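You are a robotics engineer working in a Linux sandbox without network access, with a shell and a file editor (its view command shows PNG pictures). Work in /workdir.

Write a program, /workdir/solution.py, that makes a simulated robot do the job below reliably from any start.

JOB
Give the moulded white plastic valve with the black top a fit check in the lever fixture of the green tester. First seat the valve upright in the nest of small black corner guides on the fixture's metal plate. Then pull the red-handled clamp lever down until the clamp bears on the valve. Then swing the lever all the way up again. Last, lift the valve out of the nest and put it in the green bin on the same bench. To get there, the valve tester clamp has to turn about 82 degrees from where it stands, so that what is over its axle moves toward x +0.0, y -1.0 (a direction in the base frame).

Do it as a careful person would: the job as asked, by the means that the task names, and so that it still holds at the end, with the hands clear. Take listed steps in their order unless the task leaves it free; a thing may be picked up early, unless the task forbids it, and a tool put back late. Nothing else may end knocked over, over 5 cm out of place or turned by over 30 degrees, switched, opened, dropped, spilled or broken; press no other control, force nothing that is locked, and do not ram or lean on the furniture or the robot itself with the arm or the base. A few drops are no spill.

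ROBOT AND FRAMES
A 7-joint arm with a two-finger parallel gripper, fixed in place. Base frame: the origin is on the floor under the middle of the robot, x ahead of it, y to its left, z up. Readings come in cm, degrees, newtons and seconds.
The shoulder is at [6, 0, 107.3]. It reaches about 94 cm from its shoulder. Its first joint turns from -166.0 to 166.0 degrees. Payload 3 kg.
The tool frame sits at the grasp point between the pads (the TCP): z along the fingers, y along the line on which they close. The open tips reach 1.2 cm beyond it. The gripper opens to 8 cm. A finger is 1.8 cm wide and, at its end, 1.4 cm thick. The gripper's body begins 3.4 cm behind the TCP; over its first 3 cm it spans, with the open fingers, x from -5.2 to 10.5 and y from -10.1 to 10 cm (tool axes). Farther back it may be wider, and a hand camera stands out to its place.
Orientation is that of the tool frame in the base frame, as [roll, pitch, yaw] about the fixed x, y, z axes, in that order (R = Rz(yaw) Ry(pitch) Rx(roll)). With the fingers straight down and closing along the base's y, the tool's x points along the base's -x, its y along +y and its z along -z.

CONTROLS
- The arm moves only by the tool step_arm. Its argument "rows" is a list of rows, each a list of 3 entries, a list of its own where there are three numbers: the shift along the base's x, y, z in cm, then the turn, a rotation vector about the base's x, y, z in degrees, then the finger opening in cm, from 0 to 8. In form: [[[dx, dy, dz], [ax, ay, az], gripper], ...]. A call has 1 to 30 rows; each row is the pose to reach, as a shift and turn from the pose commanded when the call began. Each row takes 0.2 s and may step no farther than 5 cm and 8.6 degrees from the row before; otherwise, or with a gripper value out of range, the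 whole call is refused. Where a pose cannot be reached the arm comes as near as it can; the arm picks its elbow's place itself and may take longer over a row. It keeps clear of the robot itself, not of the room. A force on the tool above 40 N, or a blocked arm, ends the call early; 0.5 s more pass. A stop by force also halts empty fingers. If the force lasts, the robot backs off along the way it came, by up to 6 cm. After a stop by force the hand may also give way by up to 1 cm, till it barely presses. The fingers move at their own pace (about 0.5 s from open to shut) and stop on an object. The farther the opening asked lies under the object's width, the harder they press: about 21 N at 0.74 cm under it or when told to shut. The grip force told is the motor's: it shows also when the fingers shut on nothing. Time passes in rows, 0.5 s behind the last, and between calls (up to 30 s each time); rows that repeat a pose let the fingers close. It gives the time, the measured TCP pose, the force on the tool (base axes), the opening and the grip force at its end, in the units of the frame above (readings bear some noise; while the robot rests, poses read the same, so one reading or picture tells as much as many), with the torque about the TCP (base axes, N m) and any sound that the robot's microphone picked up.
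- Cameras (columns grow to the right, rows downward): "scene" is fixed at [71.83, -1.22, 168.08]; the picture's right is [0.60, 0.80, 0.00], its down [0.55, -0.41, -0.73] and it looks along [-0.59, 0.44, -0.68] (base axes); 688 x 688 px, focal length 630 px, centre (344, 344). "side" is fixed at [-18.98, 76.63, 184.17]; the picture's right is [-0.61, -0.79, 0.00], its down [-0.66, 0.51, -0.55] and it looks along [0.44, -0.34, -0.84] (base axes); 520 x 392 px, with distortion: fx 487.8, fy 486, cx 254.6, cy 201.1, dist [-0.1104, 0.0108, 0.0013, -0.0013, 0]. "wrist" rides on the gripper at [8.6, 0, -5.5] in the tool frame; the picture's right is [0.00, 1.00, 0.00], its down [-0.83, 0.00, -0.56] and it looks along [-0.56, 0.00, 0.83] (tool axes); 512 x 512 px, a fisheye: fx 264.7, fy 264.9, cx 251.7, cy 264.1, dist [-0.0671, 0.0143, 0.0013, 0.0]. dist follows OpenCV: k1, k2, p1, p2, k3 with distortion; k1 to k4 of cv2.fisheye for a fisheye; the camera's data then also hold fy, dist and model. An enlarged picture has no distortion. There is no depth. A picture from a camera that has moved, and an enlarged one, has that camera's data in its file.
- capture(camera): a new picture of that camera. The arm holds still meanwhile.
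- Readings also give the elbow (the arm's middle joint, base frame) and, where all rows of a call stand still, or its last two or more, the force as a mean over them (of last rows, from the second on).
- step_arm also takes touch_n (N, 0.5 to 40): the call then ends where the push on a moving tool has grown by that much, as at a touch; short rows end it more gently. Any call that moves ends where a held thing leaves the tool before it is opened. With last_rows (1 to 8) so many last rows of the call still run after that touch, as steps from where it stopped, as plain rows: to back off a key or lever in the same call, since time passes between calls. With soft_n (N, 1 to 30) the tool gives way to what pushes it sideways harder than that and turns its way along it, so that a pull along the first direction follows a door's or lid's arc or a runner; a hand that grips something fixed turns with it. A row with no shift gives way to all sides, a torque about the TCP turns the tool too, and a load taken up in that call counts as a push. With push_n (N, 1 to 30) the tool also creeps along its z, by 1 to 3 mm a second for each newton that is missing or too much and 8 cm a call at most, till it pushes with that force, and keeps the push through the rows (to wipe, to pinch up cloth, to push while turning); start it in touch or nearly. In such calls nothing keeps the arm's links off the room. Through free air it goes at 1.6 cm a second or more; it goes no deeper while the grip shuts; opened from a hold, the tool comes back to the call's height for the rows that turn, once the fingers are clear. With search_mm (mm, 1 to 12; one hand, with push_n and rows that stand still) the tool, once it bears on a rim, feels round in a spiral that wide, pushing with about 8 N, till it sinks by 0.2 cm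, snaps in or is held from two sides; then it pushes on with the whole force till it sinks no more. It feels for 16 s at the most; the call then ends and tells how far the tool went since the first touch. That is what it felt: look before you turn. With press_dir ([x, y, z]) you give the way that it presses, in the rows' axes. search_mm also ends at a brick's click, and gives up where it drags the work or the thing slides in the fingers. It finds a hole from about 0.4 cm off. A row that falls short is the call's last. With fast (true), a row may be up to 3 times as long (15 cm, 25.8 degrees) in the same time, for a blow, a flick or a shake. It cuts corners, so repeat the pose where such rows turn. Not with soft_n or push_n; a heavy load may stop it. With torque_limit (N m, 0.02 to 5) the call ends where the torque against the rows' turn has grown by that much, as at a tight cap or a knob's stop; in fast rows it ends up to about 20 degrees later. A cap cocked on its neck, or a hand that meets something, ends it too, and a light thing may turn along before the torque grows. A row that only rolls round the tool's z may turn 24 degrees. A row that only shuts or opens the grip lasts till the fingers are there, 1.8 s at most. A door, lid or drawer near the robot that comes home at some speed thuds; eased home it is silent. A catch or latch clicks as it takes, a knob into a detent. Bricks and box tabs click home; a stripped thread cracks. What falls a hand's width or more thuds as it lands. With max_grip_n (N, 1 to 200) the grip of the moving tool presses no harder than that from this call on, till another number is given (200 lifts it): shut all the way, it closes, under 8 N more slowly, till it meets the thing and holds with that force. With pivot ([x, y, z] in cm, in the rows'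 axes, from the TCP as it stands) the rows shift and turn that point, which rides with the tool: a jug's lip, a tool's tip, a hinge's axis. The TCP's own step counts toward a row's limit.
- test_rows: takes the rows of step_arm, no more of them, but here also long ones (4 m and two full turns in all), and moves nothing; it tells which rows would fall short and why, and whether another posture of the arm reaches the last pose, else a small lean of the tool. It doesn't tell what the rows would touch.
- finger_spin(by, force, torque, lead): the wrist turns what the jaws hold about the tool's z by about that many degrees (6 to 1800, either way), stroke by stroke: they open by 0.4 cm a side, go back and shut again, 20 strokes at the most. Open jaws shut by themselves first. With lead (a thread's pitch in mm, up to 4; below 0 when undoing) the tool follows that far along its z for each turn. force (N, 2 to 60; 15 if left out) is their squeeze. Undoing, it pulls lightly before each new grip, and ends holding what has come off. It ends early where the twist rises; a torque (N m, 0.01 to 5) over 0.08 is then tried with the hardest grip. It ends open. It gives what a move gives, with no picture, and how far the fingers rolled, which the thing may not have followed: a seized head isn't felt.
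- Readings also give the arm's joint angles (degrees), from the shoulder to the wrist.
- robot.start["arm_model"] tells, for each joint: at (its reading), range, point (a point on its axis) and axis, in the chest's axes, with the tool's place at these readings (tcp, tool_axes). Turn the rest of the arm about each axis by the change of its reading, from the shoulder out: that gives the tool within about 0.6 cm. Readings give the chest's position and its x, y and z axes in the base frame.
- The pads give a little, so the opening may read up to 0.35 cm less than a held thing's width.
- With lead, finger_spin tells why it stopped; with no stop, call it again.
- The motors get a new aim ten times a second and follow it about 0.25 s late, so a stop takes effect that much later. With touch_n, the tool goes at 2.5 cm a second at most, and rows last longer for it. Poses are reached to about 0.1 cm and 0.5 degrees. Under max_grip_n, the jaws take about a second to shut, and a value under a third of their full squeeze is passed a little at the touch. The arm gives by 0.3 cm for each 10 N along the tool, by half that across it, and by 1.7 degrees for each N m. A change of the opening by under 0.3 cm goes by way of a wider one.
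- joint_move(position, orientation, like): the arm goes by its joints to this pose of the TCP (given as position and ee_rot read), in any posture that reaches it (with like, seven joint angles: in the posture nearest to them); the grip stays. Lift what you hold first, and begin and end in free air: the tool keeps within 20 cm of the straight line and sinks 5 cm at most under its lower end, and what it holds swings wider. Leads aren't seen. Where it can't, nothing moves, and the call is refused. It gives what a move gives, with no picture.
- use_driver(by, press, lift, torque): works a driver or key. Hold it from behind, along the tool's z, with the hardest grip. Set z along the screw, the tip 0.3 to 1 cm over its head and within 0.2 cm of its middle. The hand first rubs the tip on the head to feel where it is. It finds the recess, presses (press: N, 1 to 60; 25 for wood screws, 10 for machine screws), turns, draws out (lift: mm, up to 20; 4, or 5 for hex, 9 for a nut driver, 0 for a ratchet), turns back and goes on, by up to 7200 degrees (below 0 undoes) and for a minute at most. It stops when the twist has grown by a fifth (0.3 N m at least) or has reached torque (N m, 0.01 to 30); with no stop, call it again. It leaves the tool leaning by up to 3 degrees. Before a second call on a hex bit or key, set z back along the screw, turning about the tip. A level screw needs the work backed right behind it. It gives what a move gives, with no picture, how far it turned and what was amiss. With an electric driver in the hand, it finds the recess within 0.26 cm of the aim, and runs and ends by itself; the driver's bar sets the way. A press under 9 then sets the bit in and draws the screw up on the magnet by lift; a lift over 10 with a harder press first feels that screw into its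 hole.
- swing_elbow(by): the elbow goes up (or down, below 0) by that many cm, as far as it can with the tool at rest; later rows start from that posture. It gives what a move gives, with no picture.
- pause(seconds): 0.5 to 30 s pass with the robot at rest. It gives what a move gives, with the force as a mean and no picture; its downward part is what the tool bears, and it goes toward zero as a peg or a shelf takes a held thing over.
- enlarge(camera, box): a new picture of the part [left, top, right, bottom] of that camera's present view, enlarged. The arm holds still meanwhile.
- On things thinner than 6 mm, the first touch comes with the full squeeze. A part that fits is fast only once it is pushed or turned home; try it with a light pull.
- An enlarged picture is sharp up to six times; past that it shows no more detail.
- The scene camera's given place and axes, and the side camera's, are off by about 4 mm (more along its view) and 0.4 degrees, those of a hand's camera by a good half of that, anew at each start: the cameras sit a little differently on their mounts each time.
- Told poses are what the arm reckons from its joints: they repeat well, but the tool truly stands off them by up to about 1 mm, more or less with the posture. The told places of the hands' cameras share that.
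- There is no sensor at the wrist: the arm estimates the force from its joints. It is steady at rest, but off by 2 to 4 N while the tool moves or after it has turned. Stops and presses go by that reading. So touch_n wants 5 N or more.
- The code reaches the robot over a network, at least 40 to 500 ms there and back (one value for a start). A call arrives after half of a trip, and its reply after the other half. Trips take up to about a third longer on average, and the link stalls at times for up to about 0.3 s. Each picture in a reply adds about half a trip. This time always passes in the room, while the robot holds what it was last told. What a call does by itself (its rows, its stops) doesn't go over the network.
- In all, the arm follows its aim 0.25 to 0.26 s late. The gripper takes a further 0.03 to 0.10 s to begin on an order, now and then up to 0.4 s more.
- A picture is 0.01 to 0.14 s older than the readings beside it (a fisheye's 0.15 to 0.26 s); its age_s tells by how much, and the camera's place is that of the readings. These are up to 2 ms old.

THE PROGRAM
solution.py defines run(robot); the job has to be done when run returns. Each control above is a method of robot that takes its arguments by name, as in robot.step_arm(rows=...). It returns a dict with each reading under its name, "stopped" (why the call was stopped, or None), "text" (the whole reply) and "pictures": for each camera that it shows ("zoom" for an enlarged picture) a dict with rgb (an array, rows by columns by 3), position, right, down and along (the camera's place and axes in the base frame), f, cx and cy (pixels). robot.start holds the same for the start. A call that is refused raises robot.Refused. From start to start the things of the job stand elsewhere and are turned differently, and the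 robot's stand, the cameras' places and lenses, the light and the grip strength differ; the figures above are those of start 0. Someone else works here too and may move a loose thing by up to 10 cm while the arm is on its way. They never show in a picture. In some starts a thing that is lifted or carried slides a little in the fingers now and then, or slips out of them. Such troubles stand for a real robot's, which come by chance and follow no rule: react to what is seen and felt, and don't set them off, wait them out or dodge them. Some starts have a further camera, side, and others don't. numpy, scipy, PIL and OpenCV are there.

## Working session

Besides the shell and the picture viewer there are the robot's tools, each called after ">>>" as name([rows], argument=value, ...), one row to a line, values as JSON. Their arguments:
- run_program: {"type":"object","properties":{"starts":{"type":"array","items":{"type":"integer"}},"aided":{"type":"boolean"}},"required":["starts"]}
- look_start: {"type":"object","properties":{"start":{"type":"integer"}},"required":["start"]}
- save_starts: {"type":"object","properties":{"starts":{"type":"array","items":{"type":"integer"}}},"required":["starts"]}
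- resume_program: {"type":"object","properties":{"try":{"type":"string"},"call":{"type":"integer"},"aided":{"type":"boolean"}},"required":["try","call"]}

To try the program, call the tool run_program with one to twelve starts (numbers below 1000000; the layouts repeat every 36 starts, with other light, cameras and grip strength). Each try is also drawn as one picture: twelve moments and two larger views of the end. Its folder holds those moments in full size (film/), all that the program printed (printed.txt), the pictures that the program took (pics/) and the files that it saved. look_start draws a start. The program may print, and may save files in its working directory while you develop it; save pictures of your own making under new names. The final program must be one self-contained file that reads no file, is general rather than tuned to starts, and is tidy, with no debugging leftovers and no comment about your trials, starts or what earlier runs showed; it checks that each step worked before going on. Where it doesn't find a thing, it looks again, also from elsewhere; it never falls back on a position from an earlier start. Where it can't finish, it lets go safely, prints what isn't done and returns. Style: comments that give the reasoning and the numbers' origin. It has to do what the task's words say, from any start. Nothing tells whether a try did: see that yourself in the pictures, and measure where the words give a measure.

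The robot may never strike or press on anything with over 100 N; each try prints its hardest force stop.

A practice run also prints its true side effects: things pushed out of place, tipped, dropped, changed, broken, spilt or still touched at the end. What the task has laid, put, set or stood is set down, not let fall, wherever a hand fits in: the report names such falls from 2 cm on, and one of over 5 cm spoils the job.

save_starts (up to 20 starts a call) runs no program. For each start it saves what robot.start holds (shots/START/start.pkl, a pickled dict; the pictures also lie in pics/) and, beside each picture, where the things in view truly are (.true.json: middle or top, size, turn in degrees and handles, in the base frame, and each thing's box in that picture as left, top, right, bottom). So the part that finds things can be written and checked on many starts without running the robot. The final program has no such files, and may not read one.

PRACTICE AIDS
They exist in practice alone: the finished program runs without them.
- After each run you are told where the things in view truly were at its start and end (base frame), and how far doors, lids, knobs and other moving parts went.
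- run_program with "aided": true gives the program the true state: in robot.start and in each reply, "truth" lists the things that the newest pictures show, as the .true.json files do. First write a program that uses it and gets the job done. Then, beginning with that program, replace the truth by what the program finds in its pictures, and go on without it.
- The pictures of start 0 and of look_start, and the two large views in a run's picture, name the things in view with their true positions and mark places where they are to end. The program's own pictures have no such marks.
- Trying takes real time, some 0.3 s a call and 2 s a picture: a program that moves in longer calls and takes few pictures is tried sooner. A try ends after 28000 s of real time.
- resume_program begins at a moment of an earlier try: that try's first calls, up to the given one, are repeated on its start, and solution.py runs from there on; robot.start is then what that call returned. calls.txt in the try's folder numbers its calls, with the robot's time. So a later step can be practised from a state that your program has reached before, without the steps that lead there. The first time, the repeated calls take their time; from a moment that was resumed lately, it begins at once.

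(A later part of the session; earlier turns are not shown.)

>>> run_program(starts=[225087,825510,243048,462877,363241,36219,436866,500228,206587,182688,322013,87658])

```text
start 225087: the program ran to its end; ended at 220 s after 98 calls; force stops 0; side effects: none; picture: runs/050_start225087/film.png
truly, at the start (base frame, cm): solenoid valve middle [22.3, 33.7, 88.3], turned -82.0 degrees; valve tester nest top [20.0, 63.0, 87.0], turned 0.0 degrees; valve tester clamp middle [20.0, 69.5, 106.8], turned to 85.0 degrees (shut -3.0, open 85.0); parts bin middle [41.3, 40.3, 88.0], turned -173.0 degrees; hose cuff middle [6.0, 32.9, 87.7], turned 90.0 degrees; valve tester left sealing cup middle [13.0, 63.0, 88.7], slid to -0.0 (shut 0.0, open 2.6)
truly, at the end (base frame, cm): solenoid valve middle [40.8, 40.4, 88.6], turned -54.0 degrees; valve tester nest top [20.0, 63.0, 87.0], turned 0.0 degrees; valve tester clamp middle [20.0, 69.5, 106.8], turned to 85.0 degrees (shut -3.0, open 85.0); parts bin middle [41.3, 40.3, 88.0], turned -173.0 degrees; valve tester start button middle [52.3, 55.4, 95.0], slid to -0.0 (shut 0.0, open 0.4); valve tester air dial middle [44.5, 54.9, 95.0], turned to 0.0 degrees (shut 0.0, open 120.0); valve tester power switch middle [36.7, 54.9, 95.0], turned to 90.0 degrees (shut 0.0, open 90.0)
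truly, parts that move: valve tester clamp turns from -3 (shut) to 85 (open) degrees: 85 at the start, -0.7 to 85 on the way, 85 at the end; valve tester left sealing cup slides from 0 (shut) to 26 (open) mm: -0 at the start, -0 to -0 on the way, -0 at the end; valve tester power switch turns from 0 (shut) to 90 (open) degrees: 90 at the start, 90 to 90 on the way, 90 at the end; valve tester right sealing cup slides from 0 (shut) to 26 (open) mm: -0 at the start, -0 to -0 on the way, -0 at the end; valve tester air dial turns from 0 (shut) to 120 (open) degrees: 0 at the start, 0 to 0 on the way, 0 at the end; valve tester start button slides from 0 (shut) to 4 (open) mm: -0 at the start, -0 to -0 on the way, -0 at the end; valve bench top drawer slides from 0 (shut) to 382 (open) mm: 0 at the start, 0 to 0 on the way, 0 at the end; valve bench middle drawer slides from 0 (shut) to 382 (open) mm: 0 at the start, 0 to 0 on the way, 0 at the end

start 825510: the program ran to its end; ended at 225 s after 107 calls; force stops 0; side effects: none; picture: runs/050_start825510/film.png
truly, at the start (base frame, cm): solenoid valve middle [39.3, -3.9, 88.3], turned -126.0 degrees; valve tester nest top [63.0, -20.0, 87.0], turned -90.0 degrees; valve tester clamp middle [69.5, -20.0, 106.8], turned to 85.0 degrees (shut -3.0, open 85.0); parts bin middle [41.7, -53.3, 88.0], turned -75.0 degrees; valve tester power switch middle [54.9, -36.7, 95.0], turned to 90.0 degrees (shut 0.0, open 90.0)
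truly, at the end (base frame, cm): solenoid valve middle [41.7, -52.8, 88.6], turned 44.0 degrees; valve tester nest top [63.0, -20.0, 87.0], turned -90.0 degrees; valve tester clamp middle [69.5, -20.0, 106.8], turned to 85.0 degrees (shut -3.0, open 85.0); parts bin middle [41.7, -53.3, 88.0], turned -75.0 degrees; valve tester start button middle [55.4, -52.3, 95.0], slid to -0.0 (shut 0.0, open 0.4); valve tester air dial middle [54.9, -44.5, 95.0], turned to 0.0 degrees (shut 0.0, open 120.0); valve tester power switch middle [54.9, -36.7, 95.0], turned to 90.0 degrees (shut 0.0, open 90.0); valve tester right sealing cup middle [63.0, -27.0, 88.7], slid to -0.0 (shut 0.0, open 2.6)
truly, parts that move: valve tester clamp turns from -3 (shut) to 85 (open) degrees: 85 at the start, -0.7 to 85 on the way, 85 at the end; valve tester power switch turns from 0 (shut) to 90 (open) degrees: 90 at the start, 90 to 90 on the way, 90 at the end; valve tester air dial turns from 0 (shut) to 120 (open) degrees: 0 at the start, 0 to 0 on the way, 0 at the end; valve tester start button slides from 0 (shut) to 4 (open) mm: -0 at the start, -0 to -0 on the way, -0 at the end; valve tester right sealing cup slides from 0 (shut) to 26 (open) mm: -0 at the start, -0 to -0 on the way, -0 at the end; valve tester left sealing cup slides from 0 (shut) to 26 (open) mm: -0 at the start, -0 to -0 on the way, -0 at the end; valve bench top drawer slides from 0 (shut) to 382 (open) mm: 0 at the start, 0 to 0 on the way, 0 at the end; solder station heat knob turns from 0 (shut) to 270 (open) degrees: 0 at the start, 0 to 0 on the way, 0 at the end

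start 243048: the program ran to its end; ended at 198 s after 104 calls; force stops 0; side effects: none; picture: runs/050_start243048/film.png
truly, at the start (base frame, cm): solenoid valve middle [22.2, 32.3, 88.3], turned -160.0 degrees; valve tester nest top [15.0, 63.0, 87.0], turned 0.0 degrees; valve tester clamp middle [15.0, 69.5, 106.8], turned to 85.0 degrees (shut -3.0, open 85.0); parts bin middle [57.8, 41.7, 88.0], turned 120.0 degrees
truly, at the end (base frame, cm): solenoid valve middle [57.5, 41.8, 88.6], turned 120.0 degrees; valve tester nest top [15.0, 63.0, 87.0], turned 0.0 degrees; valve tester clamp middle [15.0, 69.5, 106.8], turned to 85.0 degrees (shut -3.0, open 85.0); parts bin middle [57.8, 41.7, 88.0], turned 120.0 degrees; valve tester start button middle [47.3, 55.4, 95.0], slid to -0.0 (shut 0.0, open 0.4); valve tester air dial middle [39.5, 54.9, 95.0], turned to 0.0 degrees (shut 0.0, open 120.0); valve tester power switch middle [31.7, 54.9, 95.0], turned to 90.0 degrees (shut 0.0, open 90.0); valve tester right sealing cup middle [22.0, 63.0, 88.7], slid to -0.0 (shut 0.0, open 2.6)
truly, parts that move: valve tester clamp turns from -3 (shut) to 85 (open) degrees: 85 at the start, -0.7 to 85 on the way, 85 at the end; valve tester power switch turns from 0 (shut) to 90 (open) degrees: 90 at the start, 90 to 90 on the way, 90 at the end; valve tester air dial turns from 0 (shut) to 120 (open) degrees: 0 at the start, 0 to 0 on the way, 0 at the end; valve tester start button slides from 0 (shut) to 4 (open) mm: -0 at the start, -0 to -0 on the way, -0 at the end; valve tester right sealing cup slides from 0 (shut) to 26 (open) mm: -0 at the start, -0 to -0 on the way, -0 at the end; valve tester left sealing cup slides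 from 0 (shut) to 26 (open) mm: -0 at the start, -0 to -0 on the way, -0 at the end; valve bench top drawer slides from 0 (shut) to 382 (open) mm: 0 at the start, 0 to 0 on the way, 0 at the end; valve bench middle drawer slides from 0 (shut) to 382 (open) mm: 0 at the start, 0 to 0 on the way, 0 at the end

start 462877: the program ran to its end; ended at 225 s after 110 calls; force stops 0; side effects: none; picture: runs/050_start462877/film.png
truly, at the start (base frame, cm): solenoid valve middle [3.4, 38.0, 88.3], turned -164.0 degrees; valve tester nest top [15.0, 63.0, 87.0], turned 0.0 degrees; valve tester clamp middle [15.0, 69.5, 106.8], turned to 85.0 degrees (shut -3.0, open 85.0); parts bin middle [35.6, 40.1, 88.0], turned -150.0 degrees
truly, at the end (base frame, cm): solenoid valve middle [35.5, 40.1, 88.6], turned 150.0 degrees; valve tester nest top [15.0, 63.0, 87.0], turned 0.0 degrees; valve tester clamp middle [15.0, 69.5, 106.8], turned to 85.0 degrees (shut -3.0, open 85.0); parts bin middle [35.6, 40.1, 88.0], turned -150.0 degrees; valve tester start button middle [47.3, 55.4, 95.0], slid to -0.0 (shut 0.0, open 0.4); valve tester air dial middle [39.5, 54.9, 95.0], turned to 0.0 degrees (shut 0.0, open 120.0); valve tester power switch middle [31.7, 54.9, 95.0], turned to 90.0 degrees (shut 0.0, open 90.0); valve tester right sealing cup middle [22.0, 63.0, 88.7], slid to -0.0 (shut 0.0, open 2.6)
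truly, parts that move: valve tester clamp turns from -3 (shut) to 85 (open) degrees: 85 at the start, -0.7 to 85 on the way, 85 at the end; valve tester power switch turns from 0 (shut) to 90 (open) degrees: 90 at the start, 90 to 90 on the way, 90 at the end; valve tester air dial turns from 0 (shut) to 120 (open) degrees: 0 at the start, 0 to 0 on the way, 0 at the end; valve tester right sealing cup slides from 0 (shut) to 26 (open) mm: -0 at the start, -0 to -0 on the way, -0 at the end; valve tester start button slides from 0 (shut) to 4 (open) mm: -0 at the start, -0 to -0 on the way, -0 at the end; valve tester left sealing cup slides from 0 (shut) to 26 (open) mm: -0 at the start, -0 to -0 on the way, -0 at the end; valve bench top drawer slides from 0 (shut) to 382 (open) mm: 0 at the start, 0 to 0 on the way, 0 at the end; valve bench middle drawer slides from 0 (shut) to 382 (open) mm: 0 at the start, 0 to 0 on the way, 0 at the end

start 363241: the program ran to its end; ended at 238 s after 119 calls; force stops 0; side effects: none; picture: runs/050_start363241/film.png
truly, at the start (base frame, cm): solenoid valve middle [24.0, 29.7, 88.3], turned 29.0 degrees; valve tester nest top [20.0, 63.0, 87.0], turned 0.0 degrees; valve tester clamp middle [20.0, 69.5, 106.8], turned to 85.0 degrees (shut -3.0, open 85.0); parts bin middle [68.7, 43.9, 88.0], turned -123.0 degrees; valve tester power switch middle [36.7, 54.9, 95.0], turned to 90.0 degrees (shut 0.0, open 90.0); hose cuff middle [17.7, 38.0, 87.7], turned 90.0 degrees; valve tester air dial middle [44.5, 54.9, 95.0], turned to 0.0 degrees (shut 0.0, open 120.0)
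truly, at the end (base frame, cm): solenoid valve middle [68.7, 43.8, 88.6], turned 17.0 degrees; valve tester nest top [20.0, 63.0, 87.0], turned 0.0 degrees; valve tester clamp middle [20.0, 69.5, 106.8], turned to 85.0 degrees (shut -3.0, open 85.0); parts bin middle [68.7, 43.9, 88.0], turned -123.0 degrees; valve tester start button middle [52.3, 55.4, 95.0], slid to -0.0 (shut 0.0, open 0.4); valve tester air dial middle [44.5, 54.9, 95.0], turned to 0.0 degrees (shut 0.0, open 120.0); valve tester power switch middle [36.7, 54.9, 95.0], turned to 90.0 degrees (shut 0.0, open 90.0); hose cuff middle [17.7, 38.0, 87.7], turned 90.0 degrees; valve tester right sealing cup middle [27.0, 63.0, 88.7], slid to -0.0 (shut 0.0, open 2.6)
truly, parts that move: valve tester clamp turns from -3 (shut) to 85 (open) degrees: 85 at the start, -0.7 to 85 on the way, 85 at the end; valve tester power switch turns from 0 (shut) to 90 (open) degrees: 90 at the start, 90 to 90 on the way, 90 at the end; valve tester air dial turns from 0 (shut) to 120 (open) degrees: 0 at the start, 0 to 0 on the way, 0 at the end; valve tester start button slides from 0 (shut) to 4 (open) mm: -0 at the start, -0 to -0 on the way, -0 at the end; valve tester right sealing cup slides from 0 (shut) to 26 (open) mm: -0 at the start, -0 to -0 on the way, -0 at the end; valve tester left sealing cup slides from 0 (shut) to 26 (open) mm: -0 at the start, -0 to -0 on the way, -0 at the end; valve bench top drawer slides from 0 (shut) to 382 (open) mm: 0 at the start, 0 to 0 on the way, 0 at the end; valve bench middle drawer slides from 0 (shut) to 382 (open) mm: 0 at the start, 0 to 0 on the way, 0 at the end

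start 36219: the program ran to its end; ended at 210 s after 105 calls; force stops 0; side effects: none; picture: runs/050_start36219/film.png
truly, at the start (base frame, cm): solenoid valve middle [7.4, 29.6, 88.3], turned 97.0 degrees; valve tester nest top [15.0, 63.0, 87.0], turned 0.0 degrees; valve tester clamp middle [15.0, 69.5, 106.8], turned to 85.0 degrees (shut -3.0, open 85.0); parts bin middle [56.9, 42.7, 88.0], turned -75.0 degrees
truly, at the end (base frame, cm): solenoid valve middle [56.2, 42.8, 88.6], turned -75.0 degrees; valve tester nest top [15.0, 63.0, 87.0], turned 0.0 degrees; valve tester clamp middle [15.0, 69.5, 106.8], turned to 85.0 degrees (shut -3.0, open 85.0); parts bin middle [56.9, 42.7, 88.0], turned -75.0 degrees; valve tester start button middle [47.3, 55.4, 95.0], slid to -0.0 (shut 0.0, open 0.4); valve tester air dial middle [39.5, 54.9, 95.0], turned to 0.0 degrees (shut 0.0, open 120.0); valve tester power switch middle [31.7, 54.9, 95.0], turned to 90.0 degrees (shut 0.0, open 90.0)
truly, parts that move: valve tester clamp turns from -3 (shut) to 85 (open) degrees: 85 at the start, -0.7 to 85 on the way, 85 at the end; valve tester power switch turns from 0 (shut) to 90 (open) degrees: 90 at the start, 90 to 90 on the way, 90 at the end; valve tester air dial turns from 0 (shut) to 120 (open) degrees: 0 at the start, 0 to 0 on the way, 0 at the end; valve tester right sealing cup slides from 0 (shut) to 26 (open) mm: -0 at the start, -0 to -0 on the way, -0 at the end; valve tester start button slides from 0 (shut) to 4 (open) mm: -0 at the start, -0 to -0 on the way, -0 at the end; valve tester left sealing cup slides from 0 (shut) to 26 (open) mm: -0 at the start, -0 to -0 on the way, -0 at the end; valve bench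 top drawer slides from 0 (shut) to 382 (open) mm: 0 at the start, 0 to 0 on the way, 0 at the end; valve bench middle drawer slides from 0 (shut) to 382 (open) mm: 0 at the start, 0 to 0 on the way, 0 at the end

start 436866: the program ran to its end; ended at 243 s after 107 calls; force stops 0; side effects: none; picture: runs/050_start436866/film.png
truly, at the start (base frame, cm): solenoid valve middle [28.9, 36.8, 88.3], turned -102.0 degrees; valve tester nest top [20.0, 63.0, 87.0], turned 0.0 degrees; valve tester clamp middle [20.0, 69.5, 106.8], turned to 85.0 degrees (shut -3.0, open 85.0); parts bin middle [57.0, 39.8, 88.0], turned 26.0 degrees; solder station heat knob middle [-34.8, 59.0, 87.8], turned to 0.0 degrees (shut 0.0, open 270.0); solder station middle [-30.0, 67.2, 91.8], turned 0.0 degrees; cable offcut middle [-36.0, 41.0, 85.4]
truly, at the end (base frame, cm): solenoid valve middle [57.2, 39.5, 88.6], turned 146.0 degrees; valve tester nest top [20.0, 63.0, 87.0], turned 0.0 degrees; valve tester clamp middle [20.0, 69.5, 106.8], turned to 85.0 degrees (shut -3.0, open 85.0); parts bin middle [57.0, 39.8, 88.0], turned 26.0 degrees; valve tester start button middle [52.3, 55.4, 95.0], slid to -0.0 (shut 0.0, open 0.4); valve tester air dial middle [44.5, 54.9, 95.0], turned to 0.0 degrees (shut 0.0, open 120.0); valve tester power switch middle [36.7, 54.9, 95.0], turned to 90.0 degrees (shut 0.0, open 90.0)
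truly, parts that move: valve tester clamp turns from -3 (shut) to 85 (open) degrees: 85 at the start, -0.7 to 85 on the way, 85 at the end; solder station heat knob turns from 0 (shut) to 270 (open) degrees: 0 at the start, 0 to 0 on the way, 0 at the end; valve tester power switch turns from 0 (shut) to 90 (open) degrees: 90 at the start, 90 to 90 on the way, 90 at the end; valve tester left sealing cup slides from 0 (shut) to 26 (open) mm: -0 at the start, -0 to -0 on the way, -0 at the end; valve tester right sealing cup slides from 0 (shut) to 26 (open) mm: -0 at the start, -0 to -0 on the way, -0 at the end; valve tester air dial turns from 0 (shut) to 120 (open) degrees: 0 at the start, 0 to 0 on the way, 0 at the end; valve tester start button slides from 0 (shut) to 4 (open) mm: -0 at the start, -0 to -0 on the way, -0 at the end; valve bench top drawer slides from 0 (shut) to 382 (open) mm: 0 at the start, 0 to 0 on the way, 0 at the end

start 500228: the program ran to its end; ended at 216 s after 104 calls; force stops 0; side effects: none; picture: runs/050_start500228/film.png
truly, at the start (base frame, cm): solenoid valve middle [32.8, 30.6, 88.3], turned -148.0 degrees; valve tester nest top [25.0, 63.0, 87.0], turned 0.0 degrees; valve tester clamp middle [25.0, 69.5, 106.8], turned to 85.0 degrees (shut -3.0, open 85.0); parts bin middle [56.4, 41.1, 88.0], turned 43.0 degrees; valve tester power switch middle [41.7, 54.9, 95.0], turned to 90.0 degrees (shut 0.0, open 90.0); valve tester air dial middle [49.5, 54.9, 95.0], turned to 0.0 degrees (shut 0.0, open 120.0); hose cuff middle [16.2, 38.0, 87.7], turned 90.0 degrees
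truly, at the end (base frame, cm): solenoid valve middle [56.0, 41.0, 88.6], turned 143.0 degrees; valve tester nest top [25.0, 63.0, 87.0], turned 0.0 degrees; valve tester clamp middle [25.0, 69.5, 106.8], turned to 85.0 degrees (shut -3.0, open 85.0); parts bin middle [56.4, 41.1, 88.0], turned 43.0 degrees; valve tester start button middle [57.3, 55.4, 95.0], slid to -0.0 (shut 0.0, open 0.4); valve tester air dial middle [49.5, 54.9, 95.0], turned to 0.0 degrees (shut 0.0, open 120.0); valve tester power switch middle [41.7, 54.9, 95.0], turned to 90.0 degrees (shut 0.0, open 90.0); valve tester right sealing cup middle [32.0, 63.0, 88.7], slid to -0.0 (shut 0.0, open 2.6)
truly, parts that move: valve tester clamp turns from -3 (shut) to 85 (open) degrees: 85 at the start, -0.7 to 85 on the way, 85 at the end; valve tester power switch turns from 0 (shut) to 90 (open) degrees: 90 at the start, 90 to 90 on the way, 90 at the end; valve tester air dial turns from 0 (shut) to 120 (open) degrees: 0 at the start, 0 to 0 on the way, 0 at the end; valve tester right sealing cup slides from 0 (shut) to 26 (open) mm: -0 at the start, -0 to -0 on the way, -0 at the end; valve tester start button slides from 0 (shut) to 4 (open) mm: -0 at the start, -0 to -0 on the way, -0 at the end; valve tester left sealing cup slides from 0 (shut) to 26 (open) mm: -0 at the start, -0 to -0 on the way, -0 at the end; valve bench top drawer slides from 0 (shut) to 382 (open) mm: 0 at the start, 0 to 0 on the way, 0 at the end; valve bench middle drawer slides from 0 (shut) to 382 (open) mm: 0 at the start, 0 to 0 on the way, 0 at the end

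start 206587: the program ran to its end; ended at 514 s after 236 calls; force stops 0; side effects: none; picture: runs/050_start206587/film.png
truly, at the start (base frame, cm): solenoid valve middle [18.0, 29.2, 88.3], turned -19.0 degrees; valve tester nest top [20.0, 63.0, 87.0], turned 0.0 degrees; valve tester clamp middle [20.0, 69.5, 106.8], turned to 85.0 degrees (shut -3.0, open 85.0); parts bin middle [60.1, 43.1, 88.0], turned -40.0 degrees; hose cuff middle [6.0, 33.7, 87.7], turned 90.0 degrees; valve tester left sealing cup middle [13.0, 63.0, 88.7], slid to -0.0 (shut 0.0, open 2.6)
truly, at the end (base frame, cm): solenoid valve middle [60.0, 42.9, 88.6], turned 138.0 degrees; valve tester nest top [20.0, 63.0, 87.0], turned 0.0 degrees; valve tester clamp middle [20.0, 69.5, 106.8], turned to 85.0 degrees (shut -3.0, open 85.0); parts bin middle [60.1, 43.1, 88.0], turned -40.0 degrees; valve tester start button middle [52.3, 55.4, 95.0], slid to -0.0 (shut 0.0, open 0.4); valve tester air dial middle [44.5, 54.9, 95.0], turned to 0.0 degrees (shut 0.0, open 120.0); valve tester power switch middle [36.7, 54.9, 95.0], turned to 90.0 degrees (shut 0.0, open 90.0)
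truly, parts that move: valve tester clamp turns from -3 (shut) to 85 (open) degrees: 85 at the start, -0.7 to 85 on the way, 85 at the end; valve tester left sealing cup slides from 0 (shut) to 26 (open) mm: -0 at the start, -0 to -0 on the way, -0 at the end; valve tester power switch turns from 0 (shut) to 90 (open) degrees: 90 at the start, 90 to 90 on the way, 90 at the end; valve tester air dial turns from 0 (shut) to 120 (open) degrees: 0 at the start, 0 to 0 on the way, 0 at the end; valve tester right sealing cup slides from 0 (shut) to 26 (open) mm: -0 at the start, -0 to -0 on the way, -0 at the end; valve tester start button slides from 0 (shut) to 4 (open) mm: -0 at the start, -0 to -0 on the way, -0 at the end; valve bench top drawer slides from 0 (shut) to 382 (open) mm: 0 at the start, 0 to 0 on the way, 0 at the end; valve bench middle drawer slides from 0 (shut) to 382 (open) mm: 0 at the start, 0 to 0 on the way, 0 at the end

start 182688: the program ran to its end; ended at 323 s after 157 calls; force stops 0; side effects: none; picture: runs/050_start182688/film.png
truly, at the start (base frame, cm): solenoid valve middle [28.0, 43.4, 88.3], turned 37.0 degrees; valve tester nest top [20.0, 68.0, 87.0], turned 0.0 degrees; valve tester clamp middle [20.0, 74.5, 106.8], turned to 85.0 degrees (shut -3.0, open 85.0); parts bin middle [54.8, 40.8, 88.0], turned 55.0 degrees; valve tester air dial middle [44.5, 59.9, 95.0], turned to 0.0 degrees (shut 0.0, open 120.0); valve tester start button middle [52.3, 60.4, 95.0], slid to -0.0 (shut 0.0, open 0.4); valve tester power switch middle [36.7, 59.9, 95.0], turned to 90.0 degrees (shut 0.0, open 90.0)
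truly, at the end (base frame, cm): solenoid valve middle [54.0, 41.3, 88.6], turned -45.0 degrees; valve tester nest top [20.0, 68.0, 87.0], turned 0.0 degrees; valve tester clamp middle [20.0, 74.5, 106.8], turned to 85.0 degrees (shut -3.0, open 85.0); parts bin middle [54.8, 40.8, 88.0], turned 55.0 degrees; valve tester start button middle [52.3, 60.4, 95.0], slid to -0.0 (shut 0.0, open 0.4); valve tester air dial middle [44.5, 59.9, 95.0], turned to 0.0 degrees (shut 0.0, open 120.0); valve tester power switch middle [36.7, 59.9, 95.0], turned to 90.0 degrees (shut 0.0, open 90.0); valve tester right sealing cup middle [27.0, 68.0, 88.7], slid to -0.0 (shut 0.0, open 2.6)
truly, parts that move: valve tester clamp turns from -3 (shut) to 85 (open) degrees: 85 at the start, -0.7 to 85 on the way, 85 at the end; valve tester air dial turns from 0 (shut) to 120 (open) degrees: 0 at the start, 0 to 0 on the way, 0 at the end; valve tester start button slides from 0 (shut) to 4 (open) mm: -0 at the start, -0 to -0 on the way, -0 at the end; valve tester power switch turns from 0 (shut) to 90 (open) degrees: 90 at the start, 90 to 90 on the way, 90 at the end; valve tester right sealing cup slides from 0 (shut) to 26 (open) mm: -0 at the start, -0 to -0 on the way, -0 at the end; valve tester left sealing cup slides from 0 (shut) to 26 (open) mm: -0 at the start, -0 to -0 on the way, -0 at the end

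start 322013: the program ran to its end; ended at 194 s after 101 calls; force stops 0; side effects: none; picture: runs/050_start322013/film.png
truly, at the start (base frame, cm): solenoid valve middle [28.2, 48.2, 88.3], turned -162.0 degrees; valve tester nest top [20.0, 68.0, 87.0], turned 0.0 degrees; valve tester clamp middle [20.0, 74.5, 106.8], turned to 85.0 degrees (shut -3.0, open 85.0); parts bin middle [61.3, 44.9, 88.0], turned 156.0 degrees; valve tester power switch middle [36.7, 59.9, 95.0], turned to 90.0 degrees (shut 0.0, open 90.0); hose cuff middle [16.6, 43.0, 87.7], turned 90.0 degrees; valve tester air dial middle [44.5, 59.9, 95.0], turned to 0.0 degrees (shut 0.0, open 120.0)
truly, at the end (base frame, cm): solenoid valve middle [61.7, 45.0, 88.6], turned 156.0 degrees; valve tester nest top [20.0, 68.0, 87.0], turned 0.0 degrees; valve tester clamp middle [20.0, 74.5, 106.8], turned to 85.0 degrees (shut -3.0, open 85.0); parts bin middle [61.3, 44.9, 88.0], turned 156.0 degrees; valve tester start button middle [52.3, 60.4, 95.0], slid to -0.0 (shut 0.0, open 0.4); valve tester air dial middle [44.5, 59.9, 95.0], turned to 0.0 degrees (shut 0.0, open 120.0); valve tester power switch middle [36.7, 59.9, 95.0], turned to 90.0 degrees (shut 0.0, open 90.0); valve tester right sealing cup middle [27.0, 68.0, 88.7], slid to -0.0 (shut 0.0, open 2.6)
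truly, parts that move: valve tester clamp turns from -3 (shut) to 85 (open) degrees: 85 at the start, -0.7 to 85 on the way, 85 at the end; valve tester power switch turns from 0 (shut) to 90 (open) degrees: 90 at the start, 90 to 90 on the way, 90 at the end; valve tester air dial turns from 0 (shut) to 120 (open) degrees: 0 at the start, 0 to 0 on the way, 0 at the end; valve tester start button slides from 0 (shut) to 4 (open) mm: -0 at the start, -0 to -0 on the way, -0 at the end; valve tester right sealing cup slides from 0 (shut) to 26 (open) mm: -0 at the start, -0 to -0 on the way, -0 at the end; valve tester left sealing cup slides from 0 (shut) to 26 (open) mm: -0 at the start, -0 to -0 on the way, -0 at the end; valve bench top drawer slides from 0 (shut) to 382 (open) mm: 0 at the start, 0 to 0 on the way, 0 at the end; valve bench middle drawer slides from 0 (shut) to 382 (open) mm: 0 at the start, 0 to 0 on the way, 0 at the end

start 87658: the program ran to its end; ended at 198 s after 103 calls; force stops 0; side effects: none; picture: runs/050_start87658/film.png
truly, at the start (base frame, cm): solenoid valve middle [15.3, 41.2, 88.3], turned 56.0 degrees; valve tester nest top [15.0, 63.0, 87.0], turned 0.0 degrees; valve tester clamp middle [15.0, 69.5, 106.8], turned to 85.0 degrees (shut -3.0, open 85.0); parts bin middle [54.8, 46.1, 88.0], turned 172.0 degrees; valve tester power switch middle [31.7, 54.9, 95.0], turned to 90.0 degrees (shut 0.0, open 90.0); hose cuff middle [5.4, 38.0, 87.7], turned 90.0 degrees; valve tester air dial middle [39.5, 54.9, 95.0], turned to 0.0 degrees (shut 0.0, open 120.0)
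truly, at the end (base frame, cm): solenoid valve middle [55.0, 46.2, 88.6], turned -8.0 degrees; valve tester nest top [15.0, 63.0, 87.0], turned 0.0 degrees; valve tester clamp middle [15.0, 69.5, 106.8], turned to 85.0 degrees (shut -3.0, open 85.0); parts bin middle [54.8, 46.1, 88.0], turned 172.0 degrees; valve tester start button middle [47.3, 55.4, 95.0], slid to -0.0 (shut 0.0, open 0.4); valve tester air dial middle [39.5, 54.9, 95.0], turned to 0.0 degrees (shut 0.0, open 120.0); valve tester power switch middle [31.7, 54.9, 95.0], turned to 90.0 degrees (shut 0.0, open 90.0); valve tester right sealing cup middle [22.0, 63.0, 88.7], slid to -0.0 (shut 0.0, open 2.6)
truly, parts that move: valve tester clamp turns from -3 (shut) to 85 (open) degrees: 85 at the start, -0.7 to 85 on the way, 85 at the end; valve tester power switch turns from 0 (shut) to 90 (open) degrees: 90 at the start, 90 to 90 on the way, 90 at the end; valve tester air dial turns from 0 (shut) to 120 (open) degrees: 0 at the start, 0 to 0 on the way, 0 at the end; valve tester start button slides from 0 (shut) to 4 (open) mm: -0 at the start, -0 to -0 on the way, -0 at the end; valve tester right sealing cup slides from 0 (shut) to 26 (open) mm: -0 at the start, -0 to -0 on the way, -0 at the end; valve tester left sealing cup slides from 0 (shut) to 26 (open) mm: -0 at the start, -0 to -0 on the way, -0 at the end; valve bench middle drawer slides from 0 (shut) to 382 (open) mm: 0 at the start, 0 to 0 on the way, 0 at the end; brush balancer turntable turns from 0 (shut) to 360 (open) degrees: 0 at the start, 0 to 0 on the way, 0 at the end
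```

```bash
cd /workdir && sed -n 420,800p solution.py
```

```text
def standoff(tool):
    """Back along the fingers till they are clear of the valve, and the camera sees it between them."""
    return tool @ shift(z=-7)


def way_out(tool):
    """Straight up off the support, then back along the fingers, away from the lever. That ends at the height for
    carrying, 3.2: a valve that slips from there lands below the finger tips and has not far to fall."""
    return [raised(tool, 1.2), raised(tool, 1.2) @ shift(z=-2.1)]


# ---------------------------------------------------------------- the bench
# Boxes as (x, y, top), in the frames of their things.
PLATE_BOX = (-11, 11), (-12, 12), 0
FIXED = [PLATE_BOX,
         *((sorted(x), sorted(y), z[1]) for x, y, z in GUIDES),
         ((6, 9.9), (-1.6, 1.6), 3.3), ((-9.9, -6), (-1.6, 1.6), 3.3),  # brass blocks with their sealing cups
         ((-3, 3), (5.8, 12), 11), ((-1.5, 1.5), (5, 9), 29),           # the post and the raised lever
         ((-10.7, -5.3), (6.5, 9.5), 15),                               # pressure gauge
         ((11.3, 38.5), (-9, 11), 18.5), ((14, 36), (0, 4), 23),        # the tester with its knobs, and its handle
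         ((61, 100), (-35, 14), 4),                                     # turntable
         ((-60, 100), (14, 40), 60)]                                    # the rail and the shelf at the back
BIN_FLOOR = (-7, 7), (-10, 10), 0.3
BIN_WALLS = [((-7, -6.7), (-10, 10), 6), ((6.7, 7), (-10, 10), 6), ((-7, 7), (9.7, 10), 6), ((-7, 7), (-10, -9.7), 6)]
CUFF_BOX = (-2.2, 2.2), (-2.2, 2.2), 5.5
VALVE_BOX = (-4.2, 4.2), (-4.2, 4.2), 4.2  # about its centre, however it lies
WORK_AREA = (-19, 60), (-37, -8)           # the free part of the bench, in the nest frame
VALVE_AREA = WORK_AREA[0], (-37, 5)        # the same with the plate

# Things are located to about 0.4. Keep well off them where there is room, and at least that far where there isn't.
MARGINS = 1.6, 1.0, 0.4


class HeightMap:
    """The tops of boxes, each given with its frame, over the bench; all are grown by the margin."""
    CELL, REACH = 0.2, 125

    def __init__(self, boxes, margin=0.0):
        size = int(2 * self.REACH / self.CELL)
        self.tops, self.margin = np.full((size, size), BENCH_Z, np.float32), margin
        for pose, (x, y, top) in sorted(boxes, key=lambda item: item[0][2, 3] + item[1][2]):
            x, y = np.add(x, (-margin, margin)), np.add(y, (-margin, margin))
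            corners = apply(pose, np.array([(x[i], y[j], top) for i, j in ((0, 0), (1, 0), (1, 1), (0, 1))]))
            cv2.fillConvexPoly(self.tops, self.cells(corners), float(corners[0, 2]))

    def cells(self, points):
        return np.clip(np.int32((points[..., :2] + self.REACH) / self.CELL), 0, len(self.tops) - 1)

    def rise(self, poses, hull):
        """How far each pose has to go up for the hull to be clear; below 0, how far it may come down."""
        points = apply(np.float32(poses), np.float32(hull))
        cells = self.cells(points)
        return (self.tops[cells[..., 1], cells[..., 0]] + self.margin - points[..., 2]).max(axis=-1)

    def settle(self, valves):
        """Poses of the valve moved up or down till it rests on what is under it."""
        return raised(valves, self.rise(valves, VALVE_HULL))


class Bench:
    """Where the fixture, the bin and the cuff stand, and the ways between them."""

    def __init__(self, nest):
        self.nest, self.bin, self.cuff = nest, None, None

    def spots(self, area, step):
        return apply(self.nest, np.array([(x, y, -PLATE) for x, y in grid(*area, step)]))

    def confine(self, poses, area):
        """Each pose shifted to the nearest place in the area. Beyond the bench's edges lie a cream floor, a black
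        stand and a blue cabinet, which would pass for the things that are sought."""
        places = (inv(self.nest) @ poses)[:, :2, 3]
        return moved(poses, (np.clip(places, *np.transpose(area)) - places) @ self.nest[:3, :2].T)

    def may_hold_valve(self, points):
        """Not in the black tester, nor at the area's very edge, where a fit ends that was drawn to things beyond."""
        places = apply(inv(self.nest), points)[:, :2]
        return inside(places, np.add(VALVE_AREA, (0.5, -0.5))) & ~inside(places, ((10, 60), (-10, 5)))

    def floors(self):
        return HeightMap([(self.nest, PLATE_BOX)] + ([] if self.bin is None else [(self.bin, BIN_FLOOR)]))

    def maps(self, valve=None, margins=MARGINS):
        """Height maps from the widest margin to the narrowest, with the valve in them if it is to be avoided."""
        boxes = [(self.nest, box) for box in FIXED]
        if self.bin is not None:
            boxes += [(self.bin, box) for box in (BIN_FLOOR, *BIN_WALLS)]
        if self.cuff is not None:
            boxes.append((self.cuff, CUFF_BOX))
        if valve is not None:
            boxes.append((shift(*valve[:3, 3]), VALVE_BOX))
        return [HeightMap(boxes, margin) for margin in margins]

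    def route(self, start, end, hull, valve=None):
        """Tool poses from start to end that climb over what they must, and go round it where that is cheaper."""
        maps = self.maps(valve)
        heights = next((m for m in maps if m.rise([start, end], hull).max() <= 0), maps[-1])

        def course(vias):
            corners = np.array([start[:2, 3], *vias, end[:2, 3]])
            along = np.r_[0, np.cumsum(norm(np.diff(corners, axis=0), axis=1) + 1e-6)]
            poses = blend(start, end, 1.5, 5, along[-1])
            for axis in range(2):
                poses[:, axis, 3] = np.interp(np.linspace(0, along[-1], len(poses)), along, corners[:, axis])
            # Ramps, since the arm rounds off sharp corners. One cm of extra height costs as much as the way itself.
            steps = np.arange(len(poses))
            rise = (np.maximum(heights.rise(poses, hull), 0) - 1.2 * abs(steps - steps[:, None])).max(axis=1)
            poses = raised(poses, rise)
            return along[-1] * (1 + rise.mean() + (cramp(poses) ** 2).mean() / 10) + 3 * len(vias), poses

        # Detours keep off the tester's knobs, and 5 cm inside the bench's edges, where a slipping valve is safe.
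        vias, points = [], self.spots(((-15, 55), (-33, -18)), 5)[:, :2]
        for _ in range(2):
            choices = [vias[:i] + [point] + vias[i:] for point in points for i in range(len(vias) + 1)]
            vias = min([vias] + choices, key=lambda choice: course(choice)[0])
        return [*course(vias)[1], end]


def tightness(maps, poses, hull):
    """For each pose, how many of the margins the hull does not keep; endless if it keeps none."""
    broken = sum(heights.rise(poses, hull) > 0 for heights in maps)
    return np.where(broken == len(maps), np.inf, broken)


LAST_RESORT = 100  # more than all other costs of a plan come to


def effort(maps, tools):
    """The cost of each tool pose at the valve, with the way in to it: for lack of room, for nearing the limits
    of the last joint and the elbow, and for a low forearm."""
    way_in = np.array([tools, tools @ shift(z=-3), standoff(tools)])
    fold, twists = cramp(way_in).max(axis=0), twist(tools)
    return (tightness(maps, way_in, HAND_HULL).max(axis=0) + np.where(fold < 6, fold ** 2 / 12, np.inf)
            + (twists / 100) ** 2 + np.maximum(-110 - twists, 0) / 5 + LAST_RESORT * sags(tools))


def cheapest(choices, count):
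    """Choices are tuples that begin with their cost."""
    return sorted((choice for choice in choices if np.isfinite(choice[0])), key=lambda choice: choice[0])[:count]


# ---------------------------------------------------------------- the arm
# Joint angles that lead the elbow up, back and round the stand's mast, when the arm begins wrapped round it.
ROUND_THE_MAST = [(110, -40, 60, 80, 20, 125, 100), (150, -55, 0, 90, 0, 140, 90), (150, -70, 0, 110, 0, 140, 90),
                  (60, -70, 0, 110, 0, 140, 60), (60, -30, 0, 105, 0, 105, 30)]
OFF_THE_MAST = 20, 10, 20, -20, 0, 10, 0  # a first step that takes the forearm away from it


class Arm:
    def __init__(self, robot):
        self.robot, self.opening = robot, OPEN
        self.note(robot.start)

    def note(self, reply):
        self.pose = shift(*reply["position"]) @ turn("xyz", reply["ee_rot"])
        self.width, self.stopped = reply["width"], reply["stopped"]
        self.force, self.joints = np.array(reply["contact_force"]), np.array(reply["joint angles"])

    def path(self, waypoints, step, angle):
        corners = [self.pose, *waypoints]
        return [pose for a, b in zip(corners, corners[1:]) for pose in blend(a, b, step, angle)[1:]]

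    def rows(self, poses):
        return [[*(part.tolist() for part in between(self.pose, pose)), self.opening] for pose in poses]

    def reaches(self, *waypoints):
        return not self.robot.test_rows(rows=self.rows(self.path(waypoints, 30, 60))).get("would fall short")

    def follow(self, *waypoints, step=3.0, **limits):
        """Go through the waypoints in straight lines; False if the arm was stopped or fell short."""
        poses = self.path(waypoints, step, 7)
        while poses:
            # 20 rows stay under half a turn. The last is repeated, so that the arm has caught up when it answers.
            part, poses = poses[:20], poses[20:]
            self.note(self.robot.step_arm(rows=self.rows(part + part[-1:]), **limits))
            if self.stopped or not near(self.pose, part[-1], 0.7, 1.5):
                return False
        return True

    def feel(self, *waypoints, force):
        """Creep through the waypoints; True if that ended at a touch."""
        return not self.follow(*waypoints, step=0.4, touch_n=force) and bool(self.stopped)

    def fingers(self, opening, squeeze=200):
        self.opening = opening
        self.note(self.robot.step_arm(rows=self.rows([self.pose]), max_grip_n=squeeze))

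    def rest(self, seconds):
        self.note(self.robot.pause(seconds=seconds))

    def pose_at(self, joints):
        """The tool's pose that the arm's model gives for these joint angles."""
        start, model = self.robot.start, self.robot.start["arm_model"]
        pose = shift(*start["chest position"])
        pose[:3, :3] = np.transpose(start["chest axes"])
        for at, point, axis, angle in zip(model["at"], model["point"], model["axis"], joints):
            rotation = np.divide(axis, norm(axis)) * (angle - at)
            pose = pose @ moved(shift(*point), 0, rotation) @ inv(shift(*point))
        tool = shift(*model["tcp"])
        tool[:3, :3] = np.transpose(model["tool_axes"])
        return pose @ tool

    def take_posture(self, pose, joints):
        """Go by the joints to the pose, in the posture nearest to these angles. Where that is refused, stay."""
        angles = Rotation.from_matrix(pose[:3, :3]).as_euler("xyz", degrees=True)
        with suppress(self.robot.Refused):
            self.note(self.robot.joint_move(position=pose[:3, 3].tolist(), orientation=angles.tolist(),
                                            like=[float(angle) for angle in joints]))

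    def unwind(self):
        for joints in (self.joints + OFF_THE_MAST, *ROUND_THE_MAST):
            self.take_posture(self.pose_at(joints), joints)

    def straighten(self):
        """From move to move the elbow drifts aside, till the first or the third joint is at its end. This brings
        the arm back into the upright plane through the tool. It needs free air, as the tool sways meanwhile."""
        _, tilt, aside, elbow, _, wrist, roll = self.joints
        if abs(aside) > 15:
            heading = bearing(*self.pose[:2, 3]) + 90
            self.take_posture(self.pose, (heading, tilt * np.cos(np.radians(aside)), 0, elbow, 0, wrist, roll))

# ---------------------------------------------------------------- the job
STEPS = ["seat the valve in the nest", "pull the clamp down on it", "swing the lever up", "put the valve in the bin"]
# Places to look from, in the nest frame. The first shows the whole work area; the others are nearer its ends.
OUTLOOKS = [shift(8, -22, 32) @ hand(), shift(-4, -26, 24) @ hand(), shift(32, -26, 28) @ hand()]
AT_NEST = shift(0, -9, 15) @ hand(LEAN)  # all four guides are in view from here
GRIP_RADIUS = 18.3                       # from the lever's axle: the outer part of the red handle
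LEVER_SLACK = 6                          # how far the felt angle may be off: 1.9 cm at that radius
ATTEMPTS = 16                            # for each move of the valve, regrips and slips included


def both_ways(pose):
    """Turned by half about its own z, the valve grips and fits alike, and the bin looks nearly alike."""
    return [pose, pose @ turn("z", 180)]


class Job:
    def __init__(self, robot):
        self.robot, self.arm = robot, Arm(robot)
        self.mount = self.arm.pose, View(robot.start["pictures"]["wrist"])
        self.bench = self.tint = None
        self.valve = None      # its pose, while it is known to stand free
        self.grasp = None      # the tool's pose in its frame, while it is in the fingers
        self.angle = LEVER_UP  # the lever's, as last seen or felt
        self.barred = []       # tool poses in which the hand has failed to get to the valve
        self.done = 0          # how many of the steps

    # ------------------------------------------------ looking
    def view(self, picture, tint=None):
        return View(picture, self.bench and self.bench.nest, tint)

    def look(self, camera="wrist"):
        picture = self.robot.capture(camera=camera)["pictures"][camera]
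        return self.view(picture, self.tint if camera == "wrist" else None)

    def zoom(self, point, radius):
        """The hand camera's enlarged picture of what lies within the radius of the point."""
        tool, camera = self.mount  # the camera rides on the tool, so its first picture serves to aim it
        point = apply(tool @ inv(self.arm.pose), np.array([point]))
        centre = np.ravel(camera.project(point))
        half = radius * camera.lens["f"] / norm(point - camera.position)
        box = np.clip(np.r_[centre - half, centre + half], 0, [camera.width, camera.height] * 2)
        if min(box[2:] - box[:2]) < half:
            return self.look()
        return self.view(self.robot.enlarge(camera="wrist", box=[int(b) for b in box])["pictures"]["zoom"], self.tint)

    def find_fixture(self):
        """Roughly in the first pictures, then from above, then close up."""
        # The fixture faces the robot, give or take, and is within its reach.
        guesses = [shift(x, y, BENCH_Z + PLATE) @ turn("z", yaw) for x, y in grid((-84, 96), (-90, 90), 6)
                   for yaw in range(0, 360, 30)
                   if 40 < np.hypot(x - SHOULDER[0], y) < 90 and abs(wrap(bearing(x, y) - yaw)) < 80]
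        views = [View(picture) for picture in self.robot.start["pictures"].values()]
        for attempt, swing in enumerate((-35, 70, -35)):
            nest, match = fit(TESTER, views, guesses, (4, 4, 0), (0, 0, 12), keep=60, penalty=0, evenly=True)
            if match <= SEEN:
                # Swinging about the shoulder gives the hand camera a new view and takes the arm out of the others'.
                self.arm.follow(shift(*SHOULDER) @ turn("z", swing) @ shift(*-SHOULDER) @ self.arm.pose)
            elif self.measure_nest(nest, OUTLOOKS[attempt % 2]):
                return
            views = [self.look(camera) for camera in self.robot.start["pictures"]]
        raise Trouble("the fixture is not to be seen")

    def measure_nest(self, nest, outlook):
        """The hand goes down to the nest only once it has seen it from above."""
        self.bench = Bench(nest)
        if not self.arm.reaches(nest @ outlook):
            self.arm.unwind()
        self.look_from(outlook)
        if not self.fit_nest(self.zoom(nest[:3, 3], 14), slack=2.5):
            return False
        self.travel(self.bench.nest @ AT_NEST)
        return self.fit_nest(self.zoom(self.bench.nest[:3, 3], 11), slack=1.0)

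    def fit_nest(self, view, slack):
        guesses = [self.bench.nest @ shift(x, y) @ turn("z", yaw * slack)
                   for x, y in grid((-slack, slack), (-slack, slack), slack / 4) for yaw in (-2, 0, 2)]
        nest, match = fit(NEST, [view], guesses, (0.3, 0.3, 0), (0, 0, 2), keep=6, rounds=12)
        if match > SEEN:
            self.bench.nest = nest
        return match > SEEN

    def outlooks(self, pose):
        """The nearest to this pose first."""
        return sorted(OUTLOOKS, key=lambda outlook: norm(between(pose, self.bench.nest @ outlook)[0][:2]))

    def look_from(self, outlook):
        """Much bare bench is in view from there, so this picture also gives the tint for the close ones."""
        if self.travel(self.bench.nest @ outlook):
            self.arm.straighten()
        self.tint = None
        view = self.look()
        self.tint = view.tint
        return view

    def find_loose_things(self, view):
        """From above, where little hides them. One that is much out of view keeps the place where it was last seen."""
        settle = partial(self.bench.confine, area=WORK_AREA)
        for name, shape, step, yaws in (("bin", BIN, 5, range(0, 360, 45)), ("cuff", CUFF, 2, [0])):
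            guesses = [shift(*spot) @ turn("z", yaw) for spot in self.bench.spots(WORK_AREA, step) for yaw in yaws]
            pose, _ = fit(shape, [view], guesses, (step / 2, step / 2, 0), (0, 0, 15), settle, keep=8, rounds=6)
            pose, match = fit(shape, [view], both_ways(pose), (1, 1, 0), (0, 0, 4), settle, rounds=8)
            if match > (SEEN if getattr(self.bench, name) is None else 0.65):
                setattr(self.bench, name, pose)

    def track_loose_things(self, view):
        """Someone may push the bin or the cuff by up to 10 cm. On the way only parts of them are in view, so a new
        place must show little but the thing's colour, and more of it than the old place: by a quarter, and by 500
        pixels. A shift under 3 may be the scene camera's own error."""
        for name, shape in (("bin", BIN), ("cuff", CUFF)):
            old = getattr(self.bench, name)
            if old is None:
                continue
            guesses = [moved(old, (x, y, 0)) for x, y in grid((-10, 10), (-10, 10), 2.5) if np.hypot(x, y) < 11]
            new, _ = fit(shape, [view], guesses, (1.2, 1.2, 0), (0, 0, 3), keep=4, rounds=6)
            score = agreement(shape, [view], [new])[0, 0]
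            before, after = agreement(shape, [view], [old, new], penalty=0)[0]
            if (score > 0.8 * after and after > max(1.25 * before, before + 500 / view.lens["f"] ** 2)
                    and not near(old, new, 3, 180) and inside((inv(self.bench.nest) @ new)[:2, 3], WORK_AREA)):
                setattr(self.bench, name, new)

    def sight_valve(self, point):
        """Look closely for the valve about this point; how well it matches, or 0. A poor match counts only where
        it bears out what was expected."""
        views, floors, centre = [self.zoom(point, 9)], self.bench.floors(), point[:2]

        def settle(poses):
            return floors.settle(self.bench.confine(poses, VALVE_AREA))

        # A valve that is not where it was expected draws the fit toward it; the search then starts anew from there.
        for _ in range(3):
            guesses = np.vstack([shift(*centre + offset) @ RESTS for offset in grid((-2, 2), (-2, 2), 2)])
            valve, match = fit(VALVE, views, guesses, (1, 1, 0), (0, 0, 12), settle, keep=30)
            if norm(valve[:2, 3] - centre) < 2:
                break
            centre = valve[:2, 3]
        # It may also lean on something; that is believed only if it explains the picture clearly better.
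        leaning, leaning_match = fit(VALVE, views, both_ways(valve), (0.7, 0.7, 0), (15, 15, 10), settle)
        if leaning_match > match + 0.1:
            valve, match = leaning, leaning_match
        believed = (match > (SEEN if norm(valve[:2, 3] - point[:2]) < 3 else SURE)
                    and self.bench.may_hold_valve(valve[None, :3, 3])[0])
        self.valve = valve if believed else None
        return match * believed

    def search_valve(self):
        """From each outlook in turn, look closely at the three likeliest places. A poor match serves only if no good
        one turns up."""
        spots, found = self.bench.spots(VALVE_AREA, 1) + (0, 0, FOOT), []
        spots = spots[self.bench.may_hold_valve(spots)]
        for outlook in self.outlooks(self.arm.pose):
            view = self.look_from(outlook)
            self.find_loose_things(view)
            # Likely is where cream meets black, and, since a bright picture burns the cream out, where black stands
            # alone. From there, the coil's half width is about 10 pixels.
            cream, black, around = (cv2.GaussianBlur(view.evidence[name].clip(0), (0, 0), blur)
                                    for name, blur in (("cream", 10), ("gloss", 10), ("gloss", 24)))
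            likely = np.minimum(cream, black) + 0.5 * (black - 1.5 * around)
            ranked = spots[np.argsort(-view.read(likely, spots[None])[0])]
            for _ in range(3):
                found.append((self.sight_valve(ranked[0]), self.valve))
```

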